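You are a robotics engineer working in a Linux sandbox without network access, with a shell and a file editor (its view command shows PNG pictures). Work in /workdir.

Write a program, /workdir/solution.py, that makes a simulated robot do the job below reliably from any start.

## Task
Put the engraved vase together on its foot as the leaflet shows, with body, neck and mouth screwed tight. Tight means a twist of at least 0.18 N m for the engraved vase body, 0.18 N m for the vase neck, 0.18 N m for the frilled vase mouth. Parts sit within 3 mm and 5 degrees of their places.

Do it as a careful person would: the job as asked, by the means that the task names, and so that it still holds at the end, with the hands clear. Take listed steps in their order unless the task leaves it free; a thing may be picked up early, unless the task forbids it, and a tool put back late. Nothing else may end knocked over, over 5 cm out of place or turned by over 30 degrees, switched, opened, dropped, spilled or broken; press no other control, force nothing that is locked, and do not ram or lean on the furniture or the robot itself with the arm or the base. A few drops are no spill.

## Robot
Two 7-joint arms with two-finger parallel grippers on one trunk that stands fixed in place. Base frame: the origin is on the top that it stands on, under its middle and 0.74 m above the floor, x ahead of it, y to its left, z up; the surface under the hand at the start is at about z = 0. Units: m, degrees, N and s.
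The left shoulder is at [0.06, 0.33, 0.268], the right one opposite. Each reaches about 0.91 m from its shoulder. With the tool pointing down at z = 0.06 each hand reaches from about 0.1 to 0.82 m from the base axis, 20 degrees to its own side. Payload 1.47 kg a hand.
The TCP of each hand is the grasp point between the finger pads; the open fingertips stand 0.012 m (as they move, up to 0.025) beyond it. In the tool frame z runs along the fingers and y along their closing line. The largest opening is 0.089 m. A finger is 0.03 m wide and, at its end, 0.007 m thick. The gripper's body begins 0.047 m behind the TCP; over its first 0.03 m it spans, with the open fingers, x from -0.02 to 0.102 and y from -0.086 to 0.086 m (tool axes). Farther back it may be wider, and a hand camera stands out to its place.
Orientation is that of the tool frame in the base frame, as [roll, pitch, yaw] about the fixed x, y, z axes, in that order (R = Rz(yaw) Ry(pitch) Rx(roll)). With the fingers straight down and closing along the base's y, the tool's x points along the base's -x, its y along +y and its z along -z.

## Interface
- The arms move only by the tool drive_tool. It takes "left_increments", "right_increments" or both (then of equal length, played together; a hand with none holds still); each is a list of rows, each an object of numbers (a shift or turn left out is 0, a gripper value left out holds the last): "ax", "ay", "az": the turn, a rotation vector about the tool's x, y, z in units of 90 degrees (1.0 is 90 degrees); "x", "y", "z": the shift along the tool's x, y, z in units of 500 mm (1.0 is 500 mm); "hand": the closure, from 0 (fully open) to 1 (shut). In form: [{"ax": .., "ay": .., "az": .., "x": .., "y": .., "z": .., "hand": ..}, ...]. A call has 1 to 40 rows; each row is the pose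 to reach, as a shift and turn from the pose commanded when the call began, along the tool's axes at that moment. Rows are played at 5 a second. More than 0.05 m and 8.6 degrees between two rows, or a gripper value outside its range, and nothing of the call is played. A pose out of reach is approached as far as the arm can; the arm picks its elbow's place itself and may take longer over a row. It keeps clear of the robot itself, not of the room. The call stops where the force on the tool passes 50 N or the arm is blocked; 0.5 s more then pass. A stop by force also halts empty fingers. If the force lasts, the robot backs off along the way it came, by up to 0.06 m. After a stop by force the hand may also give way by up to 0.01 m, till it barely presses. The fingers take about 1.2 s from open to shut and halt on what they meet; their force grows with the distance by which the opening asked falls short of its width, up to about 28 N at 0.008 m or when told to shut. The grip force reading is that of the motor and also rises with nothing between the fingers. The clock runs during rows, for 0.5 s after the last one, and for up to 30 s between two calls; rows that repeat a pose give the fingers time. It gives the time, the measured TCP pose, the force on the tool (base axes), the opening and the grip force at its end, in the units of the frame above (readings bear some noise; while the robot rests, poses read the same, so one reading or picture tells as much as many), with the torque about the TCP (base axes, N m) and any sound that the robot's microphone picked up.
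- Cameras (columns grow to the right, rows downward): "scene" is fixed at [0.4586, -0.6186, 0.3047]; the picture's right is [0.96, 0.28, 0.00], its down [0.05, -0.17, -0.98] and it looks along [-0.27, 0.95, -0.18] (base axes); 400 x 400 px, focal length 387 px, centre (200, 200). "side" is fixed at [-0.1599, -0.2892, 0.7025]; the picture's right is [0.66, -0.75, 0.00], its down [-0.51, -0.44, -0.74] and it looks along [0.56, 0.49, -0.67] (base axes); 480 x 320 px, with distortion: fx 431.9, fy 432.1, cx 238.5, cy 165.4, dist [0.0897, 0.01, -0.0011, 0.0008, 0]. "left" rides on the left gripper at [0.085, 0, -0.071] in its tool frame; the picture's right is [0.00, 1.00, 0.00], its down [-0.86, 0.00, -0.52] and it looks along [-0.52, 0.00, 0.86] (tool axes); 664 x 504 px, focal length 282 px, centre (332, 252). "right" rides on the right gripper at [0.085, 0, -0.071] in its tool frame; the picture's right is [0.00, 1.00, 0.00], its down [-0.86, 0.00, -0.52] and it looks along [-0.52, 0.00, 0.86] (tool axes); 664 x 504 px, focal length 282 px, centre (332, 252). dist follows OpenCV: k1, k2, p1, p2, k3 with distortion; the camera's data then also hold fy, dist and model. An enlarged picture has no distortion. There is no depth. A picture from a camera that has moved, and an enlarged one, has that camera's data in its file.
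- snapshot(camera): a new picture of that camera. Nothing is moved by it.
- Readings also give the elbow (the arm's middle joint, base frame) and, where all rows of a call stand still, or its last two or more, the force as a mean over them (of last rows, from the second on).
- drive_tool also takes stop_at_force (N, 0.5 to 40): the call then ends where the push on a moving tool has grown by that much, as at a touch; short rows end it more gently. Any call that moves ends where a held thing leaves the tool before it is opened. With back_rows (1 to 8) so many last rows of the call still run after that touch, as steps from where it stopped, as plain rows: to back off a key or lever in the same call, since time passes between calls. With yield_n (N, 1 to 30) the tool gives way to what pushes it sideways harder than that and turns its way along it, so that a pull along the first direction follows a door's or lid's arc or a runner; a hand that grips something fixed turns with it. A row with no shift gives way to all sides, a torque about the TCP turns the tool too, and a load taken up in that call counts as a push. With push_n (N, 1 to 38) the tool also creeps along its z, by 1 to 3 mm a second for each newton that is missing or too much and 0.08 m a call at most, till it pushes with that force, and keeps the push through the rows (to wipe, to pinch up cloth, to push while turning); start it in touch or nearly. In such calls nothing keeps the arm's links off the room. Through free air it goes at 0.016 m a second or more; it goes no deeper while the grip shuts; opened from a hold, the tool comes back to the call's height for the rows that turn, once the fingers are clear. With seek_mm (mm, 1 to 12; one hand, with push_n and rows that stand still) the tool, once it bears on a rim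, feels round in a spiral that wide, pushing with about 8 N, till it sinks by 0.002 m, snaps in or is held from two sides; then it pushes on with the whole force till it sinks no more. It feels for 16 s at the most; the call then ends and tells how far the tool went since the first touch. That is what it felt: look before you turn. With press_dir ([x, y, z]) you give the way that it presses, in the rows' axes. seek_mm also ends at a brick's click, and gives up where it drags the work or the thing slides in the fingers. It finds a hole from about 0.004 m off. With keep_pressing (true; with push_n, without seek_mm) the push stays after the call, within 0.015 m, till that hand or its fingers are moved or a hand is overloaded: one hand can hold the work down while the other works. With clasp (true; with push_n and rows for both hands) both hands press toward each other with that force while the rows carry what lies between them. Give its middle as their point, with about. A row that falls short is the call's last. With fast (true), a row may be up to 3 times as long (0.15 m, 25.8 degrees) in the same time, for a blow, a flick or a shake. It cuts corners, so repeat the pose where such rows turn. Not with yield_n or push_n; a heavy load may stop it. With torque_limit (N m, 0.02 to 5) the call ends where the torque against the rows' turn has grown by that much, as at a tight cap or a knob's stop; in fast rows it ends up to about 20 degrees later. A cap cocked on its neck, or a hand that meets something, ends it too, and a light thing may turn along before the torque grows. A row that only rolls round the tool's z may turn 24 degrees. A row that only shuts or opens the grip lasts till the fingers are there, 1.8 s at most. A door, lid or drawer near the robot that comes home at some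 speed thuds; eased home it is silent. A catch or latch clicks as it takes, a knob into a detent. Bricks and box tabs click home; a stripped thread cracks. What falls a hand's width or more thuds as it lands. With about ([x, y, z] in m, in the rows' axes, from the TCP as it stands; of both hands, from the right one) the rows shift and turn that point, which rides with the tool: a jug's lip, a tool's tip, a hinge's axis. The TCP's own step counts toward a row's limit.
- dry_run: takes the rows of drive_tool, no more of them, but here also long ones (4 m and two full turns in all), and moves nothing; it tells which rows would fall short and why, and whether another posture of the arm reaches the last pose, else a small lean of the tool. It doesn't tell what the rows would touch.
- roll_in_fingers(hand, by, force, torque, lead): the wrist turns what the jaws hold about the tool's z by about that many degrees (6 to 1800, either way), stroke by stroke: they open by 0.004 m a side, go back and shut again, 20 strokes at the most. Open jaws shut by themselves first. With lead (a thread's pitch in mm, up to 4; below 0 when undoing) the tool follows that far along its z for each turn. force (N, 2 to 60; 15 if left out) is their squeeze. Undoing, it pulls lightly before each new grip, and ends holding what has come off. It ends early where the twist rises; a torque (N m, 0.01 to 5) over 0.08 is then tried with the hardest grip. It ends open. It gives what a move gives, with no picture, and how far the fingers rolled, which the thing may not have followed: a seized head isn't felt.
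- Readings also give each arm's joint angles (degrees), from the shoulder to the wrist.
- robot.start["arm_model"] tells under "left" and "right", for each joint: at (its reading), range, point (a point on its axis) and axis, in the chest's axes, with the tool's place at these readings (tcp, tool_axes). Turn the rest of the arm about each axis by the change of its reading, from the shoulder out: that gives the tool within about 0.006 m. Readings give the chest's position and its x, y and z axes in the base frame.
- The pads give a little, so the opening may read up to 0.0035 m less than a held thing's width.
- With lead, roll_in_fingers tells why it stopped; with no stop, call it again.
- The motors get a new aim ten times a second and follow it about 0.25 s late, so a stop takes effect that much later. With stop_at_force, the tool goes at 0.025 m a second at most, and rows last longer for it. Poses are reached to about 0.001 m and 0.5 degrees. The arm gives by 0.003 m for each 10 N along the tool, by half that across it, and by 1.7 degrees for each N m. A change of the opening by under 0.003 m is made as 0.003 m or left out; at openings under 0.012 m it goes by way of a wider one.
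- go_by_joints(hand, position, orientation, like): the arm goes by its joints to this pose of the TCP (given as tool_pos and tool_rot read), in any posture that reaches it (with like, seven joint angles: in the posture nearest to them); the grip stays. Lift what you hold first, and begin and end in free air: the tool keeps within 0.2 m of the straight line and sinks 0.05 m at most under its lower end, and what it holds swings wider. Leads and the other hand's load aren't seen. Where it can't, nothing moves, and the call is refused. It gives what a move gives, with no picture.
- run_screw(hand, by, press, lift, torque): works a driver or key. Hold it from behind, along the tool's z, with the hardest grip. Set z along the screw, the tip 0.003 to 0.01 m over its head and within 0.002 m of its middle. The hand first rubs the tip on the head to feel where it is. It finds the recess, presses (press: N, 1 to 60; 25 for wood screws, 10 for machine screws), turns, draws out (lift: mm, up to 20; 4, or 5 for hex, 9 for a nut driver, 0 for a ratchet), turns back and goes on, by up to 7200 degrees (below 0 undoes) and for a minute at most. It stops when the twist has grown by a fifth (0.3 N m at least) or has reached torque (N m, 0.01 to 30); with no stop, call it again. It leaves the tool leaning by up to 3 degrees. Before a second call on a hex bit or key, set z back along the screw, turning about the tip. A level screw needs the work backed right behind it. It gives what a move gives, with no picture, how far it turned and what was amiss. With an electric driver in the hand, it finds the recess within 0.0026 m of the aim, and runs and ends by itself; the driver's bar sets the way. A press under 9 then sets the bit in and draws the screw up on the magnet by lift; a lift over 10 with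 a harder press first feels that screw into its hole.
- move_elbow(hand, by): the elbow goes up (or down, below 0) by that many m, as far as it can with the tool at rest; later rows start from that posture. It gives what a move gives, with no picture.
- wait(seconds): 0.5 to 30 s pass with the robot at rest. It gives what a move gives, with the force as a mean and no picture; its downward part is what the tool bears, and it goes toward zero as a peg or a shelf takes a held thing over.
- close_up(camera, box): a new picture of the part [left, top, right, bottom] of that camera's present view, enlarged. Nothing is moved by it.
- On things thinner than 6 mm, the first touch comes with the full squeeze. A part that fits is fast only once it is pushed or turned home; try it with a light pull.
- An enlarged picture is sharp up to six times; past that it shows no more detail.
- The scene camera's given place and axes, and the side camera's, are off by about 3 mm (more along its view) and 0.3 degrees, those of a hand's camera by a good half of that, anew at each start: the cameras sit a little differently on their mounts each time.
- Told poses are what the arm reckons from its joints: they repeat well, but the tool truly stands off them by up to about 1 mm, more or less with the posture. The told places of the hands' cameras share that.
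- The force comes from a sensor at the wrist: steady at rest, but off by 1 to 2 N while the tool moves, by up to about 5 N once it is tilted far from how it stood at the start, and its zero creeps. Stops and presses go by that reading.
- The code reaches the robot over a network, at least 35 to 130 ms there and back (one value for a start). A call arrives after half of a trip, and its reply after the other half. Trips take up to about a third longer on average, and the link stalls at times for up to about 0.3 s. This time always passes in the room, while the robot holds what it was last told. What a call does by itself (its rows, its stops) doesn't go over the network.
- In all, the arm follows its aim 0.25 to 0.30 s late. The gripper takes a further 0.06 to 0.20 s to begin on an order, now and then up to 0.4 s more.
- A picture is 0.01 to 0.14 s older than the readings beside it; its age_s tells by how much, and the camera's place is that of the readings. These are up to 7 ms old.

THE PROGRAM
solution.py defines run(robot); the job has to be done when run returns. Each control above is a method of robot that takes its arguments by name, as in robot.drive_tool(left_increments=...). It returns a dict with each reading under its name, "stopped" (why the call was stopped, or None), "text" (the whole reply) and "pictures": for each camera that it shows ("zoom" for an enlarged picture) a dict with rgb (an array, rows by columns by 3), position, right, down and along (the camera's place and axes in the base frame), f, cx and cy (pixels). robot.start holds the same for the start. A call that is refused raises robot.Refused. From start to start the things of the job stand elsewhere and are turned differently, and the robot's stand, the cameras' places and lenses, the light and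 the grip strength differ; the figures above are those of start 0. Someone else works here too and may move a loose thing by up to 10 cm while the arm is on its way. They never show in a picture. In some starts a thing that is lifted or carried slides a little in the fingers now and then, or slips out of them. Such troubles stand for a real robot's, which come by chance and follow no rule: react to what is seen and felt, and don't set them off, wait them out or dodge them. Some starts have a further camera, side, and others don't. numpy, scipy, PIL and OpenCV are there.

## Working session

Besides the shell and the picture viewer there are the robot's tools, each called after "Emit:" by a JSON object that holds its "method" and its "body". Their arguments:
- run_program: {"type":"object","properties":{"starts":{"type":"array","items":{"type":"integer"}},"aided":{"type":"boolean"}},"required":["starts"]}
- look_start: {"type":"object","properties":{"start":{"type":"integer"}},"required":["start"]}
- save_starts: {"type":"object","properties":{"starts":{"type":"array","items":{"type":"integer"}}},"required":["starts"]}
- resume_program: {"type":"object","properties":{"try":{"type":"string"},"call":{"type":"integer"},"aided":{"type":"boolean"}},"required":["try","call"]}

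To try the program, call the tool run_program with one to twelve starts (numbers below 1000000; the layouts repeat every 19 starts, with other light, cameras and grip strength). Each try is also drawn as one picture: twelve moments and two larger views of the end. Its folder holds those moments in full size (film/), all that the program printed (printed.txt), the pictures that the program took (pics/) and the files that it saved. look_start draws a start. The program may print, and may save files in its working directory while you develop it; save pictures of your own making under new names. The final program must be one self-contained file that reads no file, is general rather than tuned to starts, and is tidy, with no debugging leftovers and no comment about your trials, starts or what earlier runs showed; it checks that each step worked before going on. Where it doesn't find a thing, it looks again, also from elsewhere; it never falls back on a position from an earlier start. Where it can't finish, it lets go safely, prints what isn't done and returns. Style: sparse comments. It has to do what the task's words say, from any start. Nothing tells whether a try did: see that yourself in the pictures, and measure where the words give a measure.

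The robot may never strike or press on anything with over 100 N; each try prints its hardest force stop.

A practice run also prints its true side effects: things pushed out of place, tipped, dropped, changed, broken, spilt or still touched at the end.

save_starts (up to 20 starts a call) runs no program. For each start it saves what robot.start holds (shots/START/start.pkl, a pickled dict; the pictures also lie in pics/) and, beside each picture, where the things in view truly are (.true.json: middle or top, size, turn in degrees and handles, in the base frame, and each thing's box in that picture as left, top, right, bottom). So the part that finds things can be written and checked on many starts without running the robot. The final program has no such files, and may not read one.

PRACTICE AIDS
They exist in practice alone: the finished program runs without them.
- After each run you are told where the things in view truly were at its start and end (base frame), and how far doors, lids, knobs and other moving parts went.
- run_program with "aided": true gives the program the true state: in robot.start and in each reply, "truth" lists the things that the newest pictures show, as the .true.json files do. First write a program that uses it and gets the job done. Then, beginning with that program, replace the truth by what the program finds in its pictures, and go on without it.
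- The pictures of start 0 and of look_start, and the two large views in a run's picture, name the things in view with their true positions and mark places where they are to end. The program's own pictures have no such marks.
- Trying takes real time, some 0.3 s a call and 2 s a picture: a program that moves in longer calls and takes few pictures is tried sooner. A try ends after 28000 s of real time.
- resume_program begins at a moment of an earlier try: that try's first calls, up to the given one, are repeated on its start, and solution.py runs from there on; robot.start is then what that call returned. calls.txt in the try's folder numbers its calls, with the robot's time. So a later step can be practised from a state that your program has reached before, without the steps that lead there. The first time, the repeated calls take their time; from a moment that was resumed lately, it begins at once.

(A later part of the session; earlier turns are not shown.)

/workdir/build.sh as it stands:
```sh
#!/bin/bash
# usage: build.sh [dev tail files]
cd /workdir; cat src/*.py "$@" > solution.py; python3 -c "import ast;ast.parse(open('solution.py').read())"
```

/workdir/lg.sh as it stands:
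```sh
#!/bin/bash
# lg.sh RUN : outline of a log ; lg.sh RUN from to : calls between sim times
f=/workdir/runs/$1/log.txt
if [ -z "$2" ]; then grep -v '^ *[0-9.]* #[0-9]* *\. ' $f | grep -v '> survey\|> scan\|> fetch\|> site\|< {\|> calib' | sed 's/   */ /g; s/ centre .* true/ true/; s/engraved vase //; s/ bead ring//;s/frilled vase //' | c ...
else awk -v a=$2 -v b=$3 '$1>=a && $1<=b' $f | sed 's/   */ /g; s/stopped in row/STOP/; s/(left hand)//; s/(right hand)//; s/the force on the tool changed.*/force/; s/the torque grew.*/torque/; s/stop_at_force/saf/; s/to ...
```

```bash
cd /workdir && W=200 ./lg.sh 057_start514 223 545 | sed 's/ -> / /; s/ g=[0-9.]*//' | awk 'NR<=20 || NR%1==0' | cut -c1-175 | sed -n '1,150p'
```

```text
 223.4 #137 . r n6 d=[0. 0. 0.] az=-114.1 [388.2 121.7 225.2] [-180.0,0.0,-172.8] j7=-127 F=[0.3,0.1,0.7] T=[-0.01,0.02,0.0] w=79.1 
 223.4 #138 [15] look_down engraved vase body ([388.3 122.8 30.8] [-0.002 -0.002 1. ]) [0.63,0.63,0.63] centre [388.2 122.6 108.8] true 
 223.4 #138 YAWS engraved vase body {}
 223.4 #138 > tighten engraved vase body
 225.7 #139 . l n1 d=[0. 0. 0.] az=0.0 w=89 [269.2 690.9 241.1] [179.8,-1.9,59.9] j7=-0 F=[0.0,-0.4,-0.2] T=[0.07,0.01,-0.02] w=88.8 
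 227.8 #140 . r go_by [ 466. -230.8 281.4] [-171.0,2.1,121.5] j7=-105 F=[0.3,0.1,0.5] T=[-0.01,0.01,0.01] w=79.1 
 229.2 #141 . r go_by [ 304.2 -444.8 305. ] [-166.2,2.8,55.8] j7=-83 F=[0.2,0.1,0.6] T=[-0.03,0.0,0.01] w=79.1 
 231.7 #142 . r go_by [ 268.2 -691.3 241.4] [-179.8,-1.9,-59.9] j7=0 F=[0.6,-0.1,0.5] T=[0.01,0.08,-0.01] w=79.1 
 234.5 #143 . l go_by [451.6 426.7 223.3] [179.2,-0.2,73.7] j7=-60 F=[0.1,-0.3,-0.2] T=[0.06,0.02,-0.02] w=88.8 
 236.5 #144 . l go_by [388. 123.1 206.5] [179.8,-0.3,87.5] j7=-120 F=[0.2,-0.3,-0.1] T=[0.05,0.04,-0.02] w=88.8 
 238.3 #145 . l n5 d=[0. 0. 0.] az=100.0 [387.9 122.9 206.2] [-179.9,0.0,-12.4] j7=-22 F=[0.1,-0.2,0.2] T=[0.04,0.02,-0.02] w=88.8 
 240.4 #147 . l n6 d=[0. 0. 0.] az=-108.1 [388.1 123.5 205.9] [-179.9,0.1,96.0] j7=-128 F=[0.3,-0.1,0.0] T=[0.02,0.05,-0.02] w=88.8 
 240.4 #148 [16] look_down engraved vase body ([389.2 122.8 30.4] [-0.003 -0.001 1. ]) [0.62,0.61,0.62] centre [389. 122.8 108.4] true 
 240.4 #148 YAWS engraved vase body {}
 240.4 #148 > screw_home left engraved vase body ([389.2 122.8 30.4] [-0.003 -0.001 1. ])
 242.7 #149 . l n1 d=[-0.8 0.7 0. ] az=-0.0 w=75 [388.4 122.5 206. ] [-179.9,0.1,95.8] j7=-128 F=[0.1,-0.1,0.0] T=[0.02,0.02,-0.02] w=75.9 
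 246.7 #150 . l n16 d=[ 0.3 0.6 60.3] az=0.0 {'saf': 5} [389. 122.5 145.8] [-179.9,0.1,95.8] j7=-127 F=[0.2,-0.1,0.2] T=[0.02,0.03,-0.01] w=75.9 
 248.2 #151 . l n1 d=[0. 0. 0.] az=0.0 w=45 [388.8 122.5 146. ] [-180.0,0.1,95.8] j7=-128 F=[-0.9,-0.3,0.4] T=[0.03,-0.01,-0.01] w=57.3 
 252.4 #152 . l n18 d=[0. 0. 0.] az=260.0 {'push_n': 6} [392.2 121.5 144.7] [-179.7,0.3,-164.2] j7=130 F=[1.8,-1.1,4.9] T=[0.05,0.01,0.0] w=57.3 
 253.2 #153 . l n1 d=[-0.3 -0.3 -1.4] az=0.0 [392.2 121.8 144.7] [-179.6,0.2,-164.2] j7=130 F=[1.9,-1.7,3.3] T=[0.0,-0.01,-0.01] w=57.3 
 254.9 #154 . l n1 d=[0. 0. 0.] az=0.0 w=75 [392.4 121.7 144.7] [-179.7,0.2,-164.2] j7=130 F=[-0.1,-0.5,0.0] T=[0.09,-0.01,-0.01] w=75.2 
 255.7 #155 . l n1 d=[-0. -0. -4.] az=0.0 [389.6 123. 146.2] [179.8,0.2,-164.2] j7=130 F=[0.1,-0.2,-0.1] T=[0.04,0.01,-0.02] w=75.2 
 259.1 #156 . l n13 d=[0. 0. 0.] az=-259.7 [390.1 123.3 146.1] [179.9,-0.2,95.4] j7=-126 F=[0.3,-0.1,0.1] T=[0.02,0.05,-0.01] w=75.2 
 260.0 #157 . l n1 d=[-2. 1.9 -0. ] az=-0.0 w=75 [391.7 121.2 145.8] [179.9,-0.2,95.5] j7=-126 F=[-0.1,-0.2,-0.1] T=[0.03,-0.01,-0.02] w=75.2 
 260.8 #158 . l n1 d=[0.2 0.5 1.2] az=0.0 {'saf': 5} [392.1 121.2 144.7] [179.9,-0.2,95.5] j7=-126 F=[0.2,-0.2,0.1] T=[0.03,0.04,-0.01] w=75.2 
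 262.3 #159 . l n1 d=[0. 0. 0.] az=0.0 w=45 [392.4 121. 144.9] [180.0,0.1,95.5] j7=-126 F=[0.6,0.0,0.1] T=[-0.01,0.05,-0.02] w=56.8 
 266.5 #160 . l n18 d=[0. 0. 0.] az=260.0 {'push_n': 6} [392. 120.2 143.8] [-179.9,-0.3,-164.5] j7=132 F=[-0.8,-0.6,3.8] T=[0.08,0.07,-0.01] w=56.8 
 267.9 #161 . l n1 d=[0. 0. 0.] az=0.0 w=75 [392.6 121.3 141.8] [-179.9,-0.3,-164.5] j7=132 F=[0.0,-0.2,0.1] T=[0.04,0.01,-0.02] w=75.2 
 268.8 #162 . l n1 d=[ 0. -0. -4.] az=0.0 [392.5 121.4 145.5] [-179.9,-0.2,-164.5] j7=132 F=[0.1,-0.3,0.1] T=[0.05,0.03,-0.02] w=75.2 
 272.2 #163 . l n14 d=[0. 0. 0.] az=-262.1 [392.2 121. 145.6] [-180.0,-0.1,97.8] j7=-128 F=[0.1,-0.1,0.1] T=[0.03,0.01,-0.02] w=75.2 
 273.1 #164 . l n1 d=[-0.8 -0.3 -0. ] az=-0.0 w=75 [392.4 121.1 145.7] [-180.0,-0.1,97.5] j7=-127 F=[0.2,-0.3,-0.1] T=[0.06,0.02,-0.02] w=75.2 
 273.9 #165 . l n1 d=[-0.8 -0.5 2.2] az=0.0 {'saf': 5} [391.7 119.5 143.5] [-180.0,-0.1,97.5] j7=-128 F=[-0.1,-0.1,-0.1] T=[0.02,-0.02,-0.01] w=75.2 
 275.3 #166 . l n1 d=[0. 0. 0.] az=0.0 w=45 [392. 119.6 143.7] [-180.0,0.4,97.5] j7=-127 F=[1.2,-0.1,0.5] T=[0.01,0.01,-0.02] w=56.8 
 279.6 #167 . l n18 d=[0. 0. 0.] az=260.0 {'push_n': 6} [393.9 118.4 141.8] [-179.5,0.0,-162.2] j7=130 F=[2.6,-0.4,6.0] T=[0.01,-0.03,0.01] w=56.8 
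 280.4 #168 . l n1 d=[-0.5 -0.2 -1.8] az=0.0 [393.7 118.6 141.8] [-179.4,0.0,-162.2] j7=130 F=[1.5,-1.7,3.2] T=[-0.09,0.02,0.01] w=56.8 
 281.9 #169 . l n1 d=[0. 0. 0.] az=0.0 w=75 [392.4 119.8 139.6] [180.0,0.1,-162.3] j7=130 F=[0.1,-0.2,0.2] T=[0.03,0.02,-0.02] w=75.2 
 282.7 #170 . l n1 d=[-0. 0. -4.] az=0.0 [392.3 119.8 143.8] [180.0,0.1,-162.3] j7=130 F=[-0.1,-0.1,0.1] T=[0.03,-0.01,-0.02] w=75.2 
 286.7 #171 . l n13 d=[0. 0. 0.] az=-260.0 [392.5 118.6 142.9] [-180.0,0.3,97.6] j7=-127 F=[0.1,-0.4,0.0] T=[0.06,0.01,-0.02] w=75.2 
 287.6 #172 . l n1 d=[-0.4 1.4 0. ] az=0.0 w=75 [393.7 118.9 143.1] [-180.0,-0.2,97.6] j7=-127 F=[0.0,-0.2,-0.3] T=[0.03,0.0,-0.02] w=75.2 
 288.4 #173 . l n1 d=[-0.5 0.1 0.7] az=0.0 {'saf': 5} [393.9 117.6 143.2] [-180.0,-0.2,97.5] j7=-127 F=[0.0,0.0,0.0] T=[0.01,0.0,-0.02] w=75.2 
 289.8 #174 . l n1 d=[0. 0. 0.] az=0.0 w=45 [393.6 117.6 143.3] [-180.0,-0.2,97.5] j7=-128 F=[-1.0,-0.4,0.1] T=[0.04,-0.03,-0.02] w=57.3 
 291.6 #175 . l n5 d=[0. 0. 0.] az=70.0 {'push_n': 6} [395.1 117.8 142.7] [179.7,-0.2,27.6] j7=-58 F=[-0.7,0.5,5.1] T=[0.08,-0.04,-0.01] w=57.3 
 292.4 #176 . l n1 d=[-0.1 -0.1 -1.5] az=0.0 [395. 117.9 142.7] [179.7,-0.1,27.6] j7=-58 F=[1.9,-1.3,1.4] T=[0.02,-0.1,-0.04] w=57.3 
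 293.7 #177 . l n1 d=[0. 0. 0.] az=0.0 w=75 [393.7 117.7 141.5] [-179.9,-0.2,27.6] j7=-58 F=[0.2,-0.1,0.0] T=[0.03,0.02,-0.02] w=75.2 
 294.5 #178 . l n1 d=[ 0. -0. -4.] az=0.0 [393.4 117.8 146.2] [-179.9,-0.3,27.6] j7=-58 F=[0.1,-0.3,0.1] T=[0.05,0.02,-0.03] w=75.2 
 295.9 #179 . l n4 d=[0. 0. 0.] az=-71.8 [393.7 117.7 145. ] [-179.9,-0.2,99.6] j7=-129 F=[-0.2,-0.3,0.1] T=[0.05,-0.03,-0.02] w=75.2 
 296.8 #180 . l n1 d=[-0.1 1.4 -0. ] az=0.0 w=75 [395. 118.5 145.2] [-179.9,-0.2,99.5] j7=-129 F=[0.0,-0.2,0.0] T=[0.04,0.01,-0.02] w=74.7 
 298.6 #181 . l n2 d=[-0.7 -0. 7.4] az=0.0 {'saf': 5} [395.7 117.6 138.9] [-179.9,-0.2,99.5] j7=-129 F=[0.1,-0.5,-0.2] T=[0.1,0.02,-0.02] w=75.2 
 300.1 #182 . l n1 d=[0. 0. 0.] az=0.0 w=45 [395.5 117.8 138.7] [-179.9,0.3,99.5] j7=-129 F=[-0.3,0.5,0.2] T=[-0.02,0.01,0.0] w=56.8 
 300.9 #183 . l n1 d=[ 0.2 -0. 2. ] az=0.0 [395.6 117.8 138.7] [-179.9,0.3,99.5] j7=-129 F=[-2.0,1.3,4.8] T=[0.06,0.09,-0.03] w=56.8 
 301.7 #184 . l n1 d=[ 0.5 -0.4 2. ] az=0.0 [395.7 117.8 138.7] [180.0,0.4,99.4] j7=-129 F=[-3.4,0.4,8.1] T=[0.06,0.11,-0.01] w=56.8 
 302.6 #185 . l n1 d=[ 0.3 -0.9 2. ] az=-0.0 [396. 117.5 138.1] [179.7,0.1,99.5] j7=-129 F=[-2.7,1.7,10.3] T=[0.02,-0.06,0.01] w=56.8 
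 303.4 #186 . l n1 d=[ 0.9 -0.9 2. ] az=-0.0 [395.9 117.5 137.2] [179.7,0.4,99.5] j7=-129 F=[-1.1,0.1,10.3] T=[0.03,-0.03,0.02] w=56.8 
 304.2 #187 . l n1 d=[ 0.5 -0.6 2. ] az=-0.0 [395.8 117.7 136.6] [179.9,0.4,99.4] j7=-129 F=[-1.3,-0.2,13.6] T=[-0.06,0.01,-0.05] w=56.8 
 305.1 #188 . l n1 d=[ 0.3 -0.5 2. ] az=-0.0 [395.8 117.7 136.6] [179.9,0.4,99.4] j7=-129 F=[0.1,1.0,16.1] T=[0.05,-0.15,0.01] w=56.8 
 305.9 #189 . l n1 d=[ 0.5 -0.2 2. ] az=-0.0 [395.8 117.7 136.6] [179.9,0.4,99.4] j7=-129 F=[-1.1,-0.2,19.5] T=[0.03,-0.05,-0.02] w=56.8 
 306.8 #190 . l n1 d=[ 0.3 -0.5 2. ] az=-0.0 [395.9 117.7 136.6] [-180.0,0.4,99.4] j7=-129 F=[-4.1,0.9,24.1] T=[0.17,-0.3,0.0] w=56.8 
 307.6 #191 . l n1 d=[ 0.6 -1.2 2. ] az=-0.0 [395.8 117.7 136.5] [179.9,0.4,99.4] j7=-129 F=[-0.6,0.0,26.3] T=[0.27,-0.15,-0.02] w=56.8 
 308.4 #192 . l n1 d=[ 0.3 -0.4 2. ] az=-0.0 [395.9 117.6 136.5] [179.9,0.4,99.4] j7=-129 F=[-3.2,2.0,30.6] T=[-0.05,-0.2,0.01] w=56.8 
 309.3 #193 . l n1 d=[ 0.9 -0.9 1.3] az=-0.0 [395.8 117.6 136.5] [180.0,0.4,99.3] j7=-129 F=[-1.9,0.6,31.1] T=[0.02,-0.39,-0.02] w=56.8 
 310.1 #194 . l n1 d=[ 0.5 -0.6 1.1] az=0.0 [395.8 117.6 136.5] [180.0,0.4,99.3] j7=-129 F=[0.5,-0.9,31.8] T=[0.02,-0.26,-0.06] w=56.8 
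 311.0 #195 . l n1 d=[ 0.2 -0.2 0.9] az=0.0 [395.8 117.6 136.5] [180.0,0.4,99.3] j7=-129 F=[-0.6,0.0,34.1] T=[0.1,-0.24,0.01] w=56.8 
 316.5 #200 . l n1 d=[ 0. -0.1 -3. ] az=0.0 [395.8 117.6 136.5] [180.0,0.4,99.3] j7=-129 F=[3.0,-2.1,27.1] T=[0.16,-0.35,-0.02] w=56.8 
 317.3 #201 . l n1 d=[-0.4 0.5 -3. ] az=0.0 [395.8 117.6 136.5] [180.0,0.4,99.3] j7=-129 F=[2.4,-1.6,22.3] T=[0.11,-0.42,0.01] w=56.8 
 318.1 #202 . l n1 d=[-0.3 0.4 -3. ] az=0.0 [395.7 117.7 136.5] [-179.9,0.4,99.3] j7=-128 F=[5.9,-3.6,15.3] T=[0.01,-0.53,-0.06] w=56.8 
 319.0 #203 . l n1 d=[-0.9 1.1 -3. ] az=-0.0 [394.8 117.8 136.5] [-179.9,0.4,99.3] j7=-128 F=[1.4,-2.3,12.1] T=[-0.08,-0.66,-0.01] w=56.8 
 319.8 #204 . l n1 d=[-0.8 1.1 -3. ] az=-0.0 [395.2 118.1 136.6] [-179.6,0.3,99.3] j7=-128 F=[1.7,-1.0,7.7] T=[-0.11,-0.58,-0.05] w=56.8 
 320.7 #205 . l n1 d=[-0.8 0.8 -2.4] az=-0.0 [394.7 118.2 136.5] [-179.6,0.0,99.3] j7=-129 F=[0.2,-0.6,5.3] T=[0.0,-0.36,-0.03] w=56.8 
 321.6 #206 . l n1 d=[-0.8 1. -1.7] az=0.0 [394.5 118.7 136.8] [-179.5,0.1,99.3] j7=-128 F=[0.0,-0.8,3.3] T=[0.1,-0.23,-0.01] w=56.8 
 323.0 #207 . l n1 d=[0. 0. 0.] az=0.0 w=75 [393.7 118.7 136.7] [-179.0,-0.2,99.2] j7=-128 F=[0.7,-1.5,2.8] T=[0.1,0.03,-0.03] w=75.2 
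 323.9 #208 . l n1 d=[ 0. -0.1 -4. ] az=0.0 [393.2 118.9 138.8] [-178.9,-0.2,99.3] j7=-128 F=[-0.1,-0.2,-0.2] T=[0.05,-0.02,-0.02] w=75.2 
 325.6 #209 . l n5 d=[0. 0. 0.] az=88.2 [393.2 119.4 138.5] [-179.8,0.9,11.1] j7=-41 F=[0.3,0.0,0.0] T=[0.01,0.06,-0.01] w=75.2 
 326.5 #210 . l n1 d=[ 2.2 2.3 -0. ] az=0.0 w=75 [396. 117.4 138.7] [-179.8,0.4,11.1] j7=-42 F=[0.2,0.1,-0.2] T=[-0.01,0.04,-0.02] w=75.2 
 327.3 #211 . l n1 d=[-0.2 -0.2 0.9] az=0.0 {'saf': 5} [396. 117. 137.6] [-179.8,0.4,11.1] j7=-42 F=[0.1,-0.2,0.0] T=[0.04,0.02,-0.02] w=75.2 
 328.7 #212 . l n1 d=[0. 0. 0.] az=0.0 w=45 [395.9 117.4 137.7] [-179.8,0.4,11.1] j7=-42 F=[-0.1,1.3,0.1] T=[0.02,0.0,-0.02] w=56.8 
 329.6 #213 . l n1 d=[ 0. -0.3 2. ] az=0.0 [396.3 117.4 137.7] [-179.8,0.4,11.1] j7=-42 F=[-1.3,2.0,4.0] T=[0.04,0.05,-0.03] w=56.8 
 330.4 #214 . l n1 d=[-0.6 -0.6 2. ] az=0.0 [395.7 118.5 137.3] [179.8,0.1,11.1] j7=-41 F=[-1.5,2.3,7.5] T=[-0.04,0.02,-0.02] w=56.8 
 331.3 #215 . l n1 d=[-0.2 0.6 2. ] az=-0.0 [396.7 117.1 137.4] [180.0,0.3,11.0] j7=-41 F=[-1.7,2.2,10.2] T=[-0.01,0.01,-0.04] w=56.8 
 332.1 #216 . l n1 d=[-1. -1. 2.] az=0.0 [396.3 117.6 136.8] [179.8,0.1,11.1] j7=-41 F=[-0.9,2.6,11.6] T=[-0.12,-0.11,-0.03] w=56.8 
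 332.9 #217 . l n1 d=[-0.5 -0.5 2. ] az=-0.0 [396.7 117.4 136.8] [179.9,0.3,11.1] j7=-41 F=[-0.5,1.9,14.6] T=[-0.29,-0.16,-0.02] w=56.8 
 333.8 #218 . l n1 d=[-0.8 -0.6 2. ] az=-0.0 [396.5 116.4 137.2] [-179.8,0.1,11.1] j7=-42 F=[-1.5,1.9,18.4] T=[-0.37,0.01,0.0] w=56.8 
 334.6 #219 . l n1 d=[-0.6 -1.6 2. ] az=0.0 [396.2 117.8 137.1] [179.7,0.1,11.1] j7=-41 F=[-1.0,1.8,21.0] T=[-0.44,-0.2,-0.03] w=56.8 
 335.5 #220 . l n1 d=[-0.5 -0.1 2. ] az=-0.0 [397. 117. 136.9] [-179.9,0.4,11.1] j7=-42 F=[-1.6,2.5,24.8] T=[-0.4,-0.21,-0.03] w=56.8 
 336.3 #221 . l n1 d=[-1.2 -1.2 2. ] az=-0.0 [396.2 118.1 136.9] [179.6,0.1,11.1] j7=-41 F=[-0.6,1.6,26.8] T=[-0.58,-0.32,-0.02] w=56.8 
 337.1 #222 . l n1 d=[-0.5 0.2 2. ] az=-0.0 [396.4 116.6 137. ] [-179.6,0.2,11.1] j7=-42 F=[-1.7,1.3,31.2] T=[-0.7,-0.24,-0.03] w=56.8 
 338.0 #223 . l n1 d=[-0.6 -1.2 1.2] az=-0.0 [396.3 117.7 137. ] [179.9,0.3,11.1] j7=-41 F=[-0.3,1.8,31.4] T=[-0.66,-0.46,-0.02] w=56.8 
 339.0 #224 . l n1 d=[-0.4 -0.2 1.1] az=-0.0 [396.2 117.4 137. ] [-180.0,0.2,11.1] j7=-41 F=[-0.7,1.5,34.2] T=[-0.61,-0.23,0.02] w=56.8 
 343.7 #228 > draw_tight left 4.166666666666667e-06 -0.02
 344.7 #229 . l n2 d=[0. 0. 0.] az=6.0 [396.2 117.4 136.7] [180.0,0.3,5.3] j7=-36 F=[-0.2,1.4,32.8] T=[-0.72,-0.51,0.0] w=56.8 
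 345.8 #230 . l n2 d=[0. 0. 0.] az=6.0 [396.1 117.5 136.7] [179.8,0.4,-0.9] j7=-29 F=[-1.7,0.9,33.4] T=[-0.73,-0.47,-0.01] w=56.8 
 346.8 #231 . l n2 d=[0. 0. 0.] az=6.0 [395.9 117.5 136.6] [179.7,0.3,-6.7] j7=-23 F=[-1.4,1.3,33.8] T=[-0.82,-0.22,-0.01] w=56.8 
 347.8 #232 . l n2 d=[0. 0. 0.] az=6.0 [396.2 117.2 136.7] [179.8,0.5,-12.9] j7=-17 F=[-1.3,1.4,33.5] T=[-0.74,-0.35,-0.01] w=56.8 
 348.9 #233 . l n2 d=[0. 0. 0.] az=6.0 [396.1 117.2 136.6] [179.7,0.5,-18.7] j7=-12 F=[-1.1,1.9,34.1] T=[-0.61,-0.29,0.0] w=56.8 
 349.9 #234 . l n2 d=[0. 0. 0.] az=6.0 [395.8 117.4 136.5] [179.7,0.4,-24.7] j7=-6 F=[-1.4,2.3,34.4] T=[-0.7,-0.17,0.0] w=56.8 
 350.9 #235 . l n2 d=[0. 0. 0.] az=6.0 [395.7 117.6 136.4] [179.6,0.3,-30.8] j7=1 F=[-1.3,2.4,34.3] T=[-0.7,-0.14,0.0] w=56.8 
 352.0 #236 . l n2 d=[0. 0. 0.] az=6.0 [395.7 117.4 136.4] [179.6,0.4,-36.5] j7=6 F=[-1.2,2.6,34.2] T=[-0.69,-0.17,0.07] w=56.8 
 353.0 #237 . l n2 d=[0. 0. 0.] az=6.0 [396.4 117.7 136.4] [179.6,0.6,-42.6] j7=12 F=[-1.6,2.9,34.5] T=[-0.62,-0.2,0.09] w=56.8 
 353.9 #238 . l n1 d=[0. 0. 0.] az=3.0 [396.8 117.6 136.3] [179.6,1.0,-45.3] j7=15 F=[1.9,2.4,33.7] T=[-0.56,-0.02,0.13] w=56.8 
 354.7 #239 . l n1 d=[0. 0. 0.] az=3.0 [396.9 117.3 136.3] [179.6,1.3,-48.4] j7=18 F=[2.8,1.0,32.6] T=[-0.65,0.01,0.09] w=56.8 
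 355.6 #240 . l n1 d=[0. 0. 0.] az=3.0 [396.7 116.8 136.4] [179.6,1.4,-51.4] j7=20 F=[4.1,-2.2,32.8] T=[-0.05,0.31,0.29] w=56.8 
 356.4 #241 . l n1 d=[0. 0. 0.] az=2.0 [396.6 116.6 136.4] [179.6,1.4,-53.1] j7=22 F=[3.0,-2.3,31.8] T=[-0.33,0.1,0.21] w=56.8 
 357.2 #242 . l n1 d=[0. 0. 0.] az=3.0 [395.8 116.4 136.2] [179.6,1.6,-56.5] j7=25 F=[0.6,-2.5,36.0] T=[0.06,0.71,0.14] w=56.8 
 358.1 #243 . l n1 d=[0. 0. 0.] az=3.0 [395.3 116.2 136.2] [179.5,1.6,-59.4] j7=28 F=[0.9,-1.6,32.4] T=[0.1,-0.52,0.15] w=56.8 
 358.9 #244 . l n1 d=[0. 0. 0.] az=3.0 [395. 116.6 136.3] [179.5,1.6,-62.3] j7=31 F=[1.1,-2.3,31.7] T=[0.36,-0.53,0.1] w=56.8 
 359.8 #245 . l n1 d=[0. 0. 0.] az=3.0 [394.9 116.8 136.3] [179.5,1.5,-65.6] j7=34 F=[0.5,-1.3,31.4] T=[0.03,-0.56,0.15] w=56.8 
 360.6 #246 . l n1 d=[0. 0. 0.] az=3.0 [394.8 117.1 136.3] [179.5,1.5,-68.5] j7=37 F=[-1.4,-1.0,33.0] T=[0.01,-0.7,0.19] w=56.8 
 361.4 #247 . l n1 d=[0. 0. 0.] az=3.0 [394.6 117.2 136.4] [179.5,1.5,-71.3] j7=39 F=[-2.0,-2.4,35.9] T=[0.42,0.4,0.03] w=56.8 
 362.5 #248 . l n2 d=[0. 0. 0.] az=6.0 [395.3 117.8 136.4] [179.5,1.3,-77.2] j7=46 F=[-6.4,1.5,39.2] T=[0.01,-0.18,0.1] w=56.8 
 363.3 #249 . l n1 d=[0. 0. 0.] az=3.0 [395.8 118.2 136.3] [179.5,1.4,-80.2] j7=48 F=[-4.3,1.0,36.7] T=[-0.24,-0.3,-0.04] w=56.4 
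 364.4 #250 . l n2 d=[0. 0. 0.] az=6.0 [396.3 118.7 136.2] [179.4,1.2,-86.2] j7=55 F=[-0.6,2.6,34.6] T=[-0.31,-0.1,0.0] w=56.4 
 365.4 #251 . l n2 d=[0. 0. 0.] az=6.0 [397.4 118.2 136.4] [179.4,1.1,-92.2] j7=60 F=[0.9,4.6,35.2] T=[-0.29,-0.51,0.23] w=56.4 
 366.2 #252 . l n1 d=[0. 0. 0.] az=3.0 [397.4 117.7 136.4] [179.4,1.1,-95.6] j7=64 F=[2.6,1.8,34.8] T=[-0.37,-0.08,0.17] w=56.4 
 367.1 #253 . l n1 d=[0. 0. 0.] az=3.0 [397.4 117.3 136.3] [179.3,1.1,-98.5] j7=66 F=[-0.8,3.3,36.7] T=[-0.04,-0.66,0.15] w=56.4 
 367.9 #254 . l n1 d=[0. 0. 0.] az=3.0 [397. 117.1 136.3] [179.4,1.1,-101.4] j7=69 F=[-0.4,2.8,36.2] T=[-0.29,-0.71,0.16] w=56.4 
 368.8 #255 . l n1 d=[0. 0. 0.] az=3.0 [396.8 117. 136.4] [179.3,1.1,-104.6] j7=72 F=[0.0,2.6,36.5] T=[-0.31,-0.7,0.16] w=56.4 
 369.6 #256 . l n1 d=[0. 0. 0.] az=3.0 [396.7 116.8 136.4] [179.3,1.1,-107.7] j7=75 F=[-2.9,0.8,36.9] T=[-0.35,-0.52,0.05] w=56.4 
 370.6 #257 . l n2 d=[0. 0. 0.] az=6.0 [396.7 117.3 136.4] [179.2,1.1,-113.6] j7=81 F=[-1.9,1.0,34.1] T=[-0.15,-0.81,0.11] w=56.4 
 371.5 #258 . l n1 d=[0. 0. 0.] az=3.0 [396.6 117.3 136.4] [179.3,1.1,-116.6] j7=84 F=[-1.7,4.8,37.4] T=[-0.08,-0.41,0.2] w=56.4 
 372.3 #259 . l n1 d=[0. 0. 0.] az=3.0 [396.9 117.7 136.5] [179.2,1.0,-119.3] j7=87 F=[-2.1,2.8,34.5] T=[-0.12,-0.71,0.16] w=56.4 
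 373.2 #260 . l n1 d=[-0.4 0.7 -3. ] az=0.0 [396.7 117.7 136.5] [179.2,0.9,-119.6] j7=87 F=[1.8,0.6,28.4] T=[-0.24,-0.85,0.05] w=56.4 
 374.0 #261 . l n1 d=[-0.5 -0.3 -3. ] az=-0.0 [395.3 118.5 136.4] [179.2,0.8,-119.7] j7=88 F=[2.9,-2.8,23.1] T=[-0.01,-0.12,-0.06] w=56.4 
 374.9 #262 . l n1 d=[ 0. -2.5 -3. ] az=0.0 [395.3 118.5 136.4] [179.1,0.8,-119.7] j7=88 F=[0.6,-0.1,17.7] T=[-0.31,-0.65,0.0] w=56.4 
 375.7 #263 . l n1 d=[-0.2 -1.8 -3. ] az=-0.0 [395.7 118.2 136.5] [178.9,0.9,-119.8] j7=88 F=[1.1,-0.2,12.6] T=[-0.39,-0.55,-0.05] w=56.4 
 376.6 #264 . l n1 d=[-0.3 -1.4 -3. ] az=-0.0 [395.8 117.6 136.7] [178.7,1.0,-119.8] j7=88 F=[1.1,-1.2,7.8] T=[-0.31,-0.44,0.05] w=56.4 
 377.5 #265 . l n1 d=[-0.6 -1.1 -2.4] az=-0.0 [396.6 118. 136.7] [178.5,0.8,-120.0] j7=88 F=[0.1,-1.7,5.6] T=[-0.34,-0.34,-0.05] w=56.4 
 378.3 #266 . l n1 d=[ 0.3 -0.5 -1.7] az=0.0 [395.3 118.6 136.4] [179.0,0.9,-120.1] j7=88 F=[0.3,-1.6,2.7] T=[-0.35,-0.23,-0.05] w=56.4 
 379.6 #267 . l n1 d=[0. 0. 0.] az=0.0 w=75 [395.2 119.3 136.5] [178.2,1.4,-119.7] j7=87 F=[-1.6,-0.6,4.8] T=[0.04,-0.07,-0.02] w=75.9 
 380.4 #268 . l n1 d=[-0.1 0.1 -4. ] az=0.0 [394.6 120. 137.2] [178.1,1.4,-119.7] j7=87 F=[0.1,0.0,-0.3] T=[0.01,0.03,-0.02] w=75.9 
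 383.0 #269 . l n10 d=[0. 0. 0.] az=-187.0 [394.3 120.1 138.2] [-178.2,-1.3,67.1] j7=-98 F=[0.0,-0.1,-0.4] T=[0.03,0.02,-0.02] w=75.9 
 383.9 #270 . l n1 d=[-1.2 3.3 -0.1] az=-0.0 w=75 [397.4 118. 138.3] [179.8,-0.2,67.0] j7=-97 F=[-0.2,-0.1,-0.1] T=[0.03,-0.02,-0.02] w=75.9 
 384.7 #271 . l n1 d=[-0.5 -0.3 1. ] az=0.0 {'saf': 5} [396.6 117.7 137.4] [179.8,-0.2,67.0] j7=-97 F=[-0.2,-0.2,-0.1] T=[0.04,-0.01,-0.01] w=75.9 
 386.1 #272 . l n1 d=[0. 0. 0.] az=0.0 w=45 [396.2 117.8 137.6] [179.8,-0.2,67.0] j7=-97 F=[-1.6,0.6,0.4] T=[0.03,0.01,-0.02] w=56.8 
 387.0 #273 . l n1 d=[ 0. -0.3 2. ] az=0.0 [396.3 117.7 137.6] [179.8,-0.2,67.0] j7=-97 F=[-2.6,1.3,4.4] T=[0.06,0.12,-0.02] w=56.8 
 387.8 #274 . l n1 d=[ 0.1 -0.7 2. ] az=0.0 [397. 117.4 137.5] [179.7,-0.2,67.0] j7=-97 F=[-3.1,1.5,7.9] T=[0.11,0.09,-0.02] w=56.8 
 388.7 #275 . l n1 d=[ 0.1 -1.6 2. ] az=0.0 [396.5 117.3 137.3] [179.3,-0.2,67.0] j7=-97 F=[-2.2,1.6,10.0] T=[-0.03,-0.02,0.01] w=56.8 
 389.5 #276 . l n1 d=[ 0.5 -1. 2. ] az=-0.0 [395.9 117.8 136.6] [179.6,0.0,67.0] j7=-97 F=[-2.9,1.1,12.1] T=[0.03,-0.07,-0.01] w=56.8 
 390.4 #277 . l n1 d=[ 0.1 -0.3 2. ] az=-0.0 [396.3 117.4 136.7] [179.9,-0.2,66.9] j7=-97 F=[-3.8,1.6,16.0] T=[-0.15,0.06,-0.03] w=56.8 
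 391.2 #278 . l n1 d=[ 0.4 -1.1 2. ] az=0.0 [395.9 117.8 136.5] [179.6,-0.1,66.9] j7=-97 F=[-4.7,1.3,19.2] T=[-0.28,0.01,-0.04] w=56.8 
 392.0 #279 . l n1 d=[ 0. -0.7 2. ] az=-0.0 [395.9 117.9 136.5] [179.6,-0.1,66.8] j7=-97 F=[-5.7,1.7,23.4] T=[-0.22,0.09,-0.06] w=56.8 
 392.9 #280 . l n1 d=[-0.1 -0.9 2. ] az=0.0 [396. 117.7 136.5] [179.6,-0.2,67.1] j7=-97 F=[-5.5,2.5,26.8] T=[-0.14,-0.03,-0.1] w=56.8 
 393.7 #281 . l n1 d=[ 0.2 -1.1 2. ] az=0.0 [395.9 117.7 136.5] [179.6,-0.2,67.1] j7=-97 F=[-5.3,2.6,29.5] T=[-0.34,-0.02,-0.05] w=56.8 
 394.6 #282 . l n1 d=[ 0.3 -0.9 1.6] az=0.0 [395.7 118. 136.4] [179.5,-0.2,67.1] j7=-97 F=[-4.5,2.8,32.0] T=[-0.27,-0.08,0.09] w=56.8 
 395.4 #283 . l n1 d=[ 0.2 -0.5 0.9] az=0.0 [395.8 117.9 136.4] [179.5,-0.2,67.0] j7=-97 F=[-6.0,2.7,35.0] T=[-0.28,-0.14,-0.08] w=56.8 
 400.0 #287 > draw_tight left 4.166666666666667e-06 -0.01
 401.1 #288 . l n2 d=[0. 0. 0.] az=6.0 [397.8 118.6 136.4] [179.5,-0.3,61.5] j7=-92 F=[1.4,0.5,29.8] T=[-0.3,-0.24,0.05] w=56.8 
 402.1 #289 . l n2 d=[0. 0. 0.] az=6.0 [398.9 118.5 136.3] [179.5,-0.4,55.6] j7=-86 F=[6.0,-0.4,28.1] T=[-0.08,0.13,0.12] w=56.8 
 403.0 #290 . l n1 d=[0. 0. 0.] az=3.0 [398.9 118. 136.3] [179.6,-0.5,52.3] j7=-82 F=[2.1,-2.0,30.2] T=[-0.15,0.05,0.08] w=56.8 
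 404.0 #291 . l n2 d=[0. 0. 0.] az=6.0 [398.4 117.1 136.3] [179.6,-0.5,46.2] j7=-76 F=[1.0,-1.8,31.2] T=[-0.15,-0.46,0.04] w=56.8 
 405.0 #292 . l n2 d=[0. 0. 0.] az=6.0 [397.9 117.3 136.3] [179.5,-0.6,40.4] j7=-71 F=[4.5,-3.8,26.0] T=[-0.21,0.04,0.12] w=56.8 
 405.9 #293 . l n1 d=[0. 0. 0.] az=3.0 [398.3 117.6 136.3] [179.6,-0.5,37.5] j7=-68 F=[-0.1,-1.1,31.9] T=[-0.16,0.08,0.08] w=56.8 
```

```bash
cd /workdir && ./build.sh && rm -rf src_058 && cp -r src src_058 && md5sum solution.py
```

```text
69fb5fd063d57516c89ad0be8be4bfa4  solution.py
```

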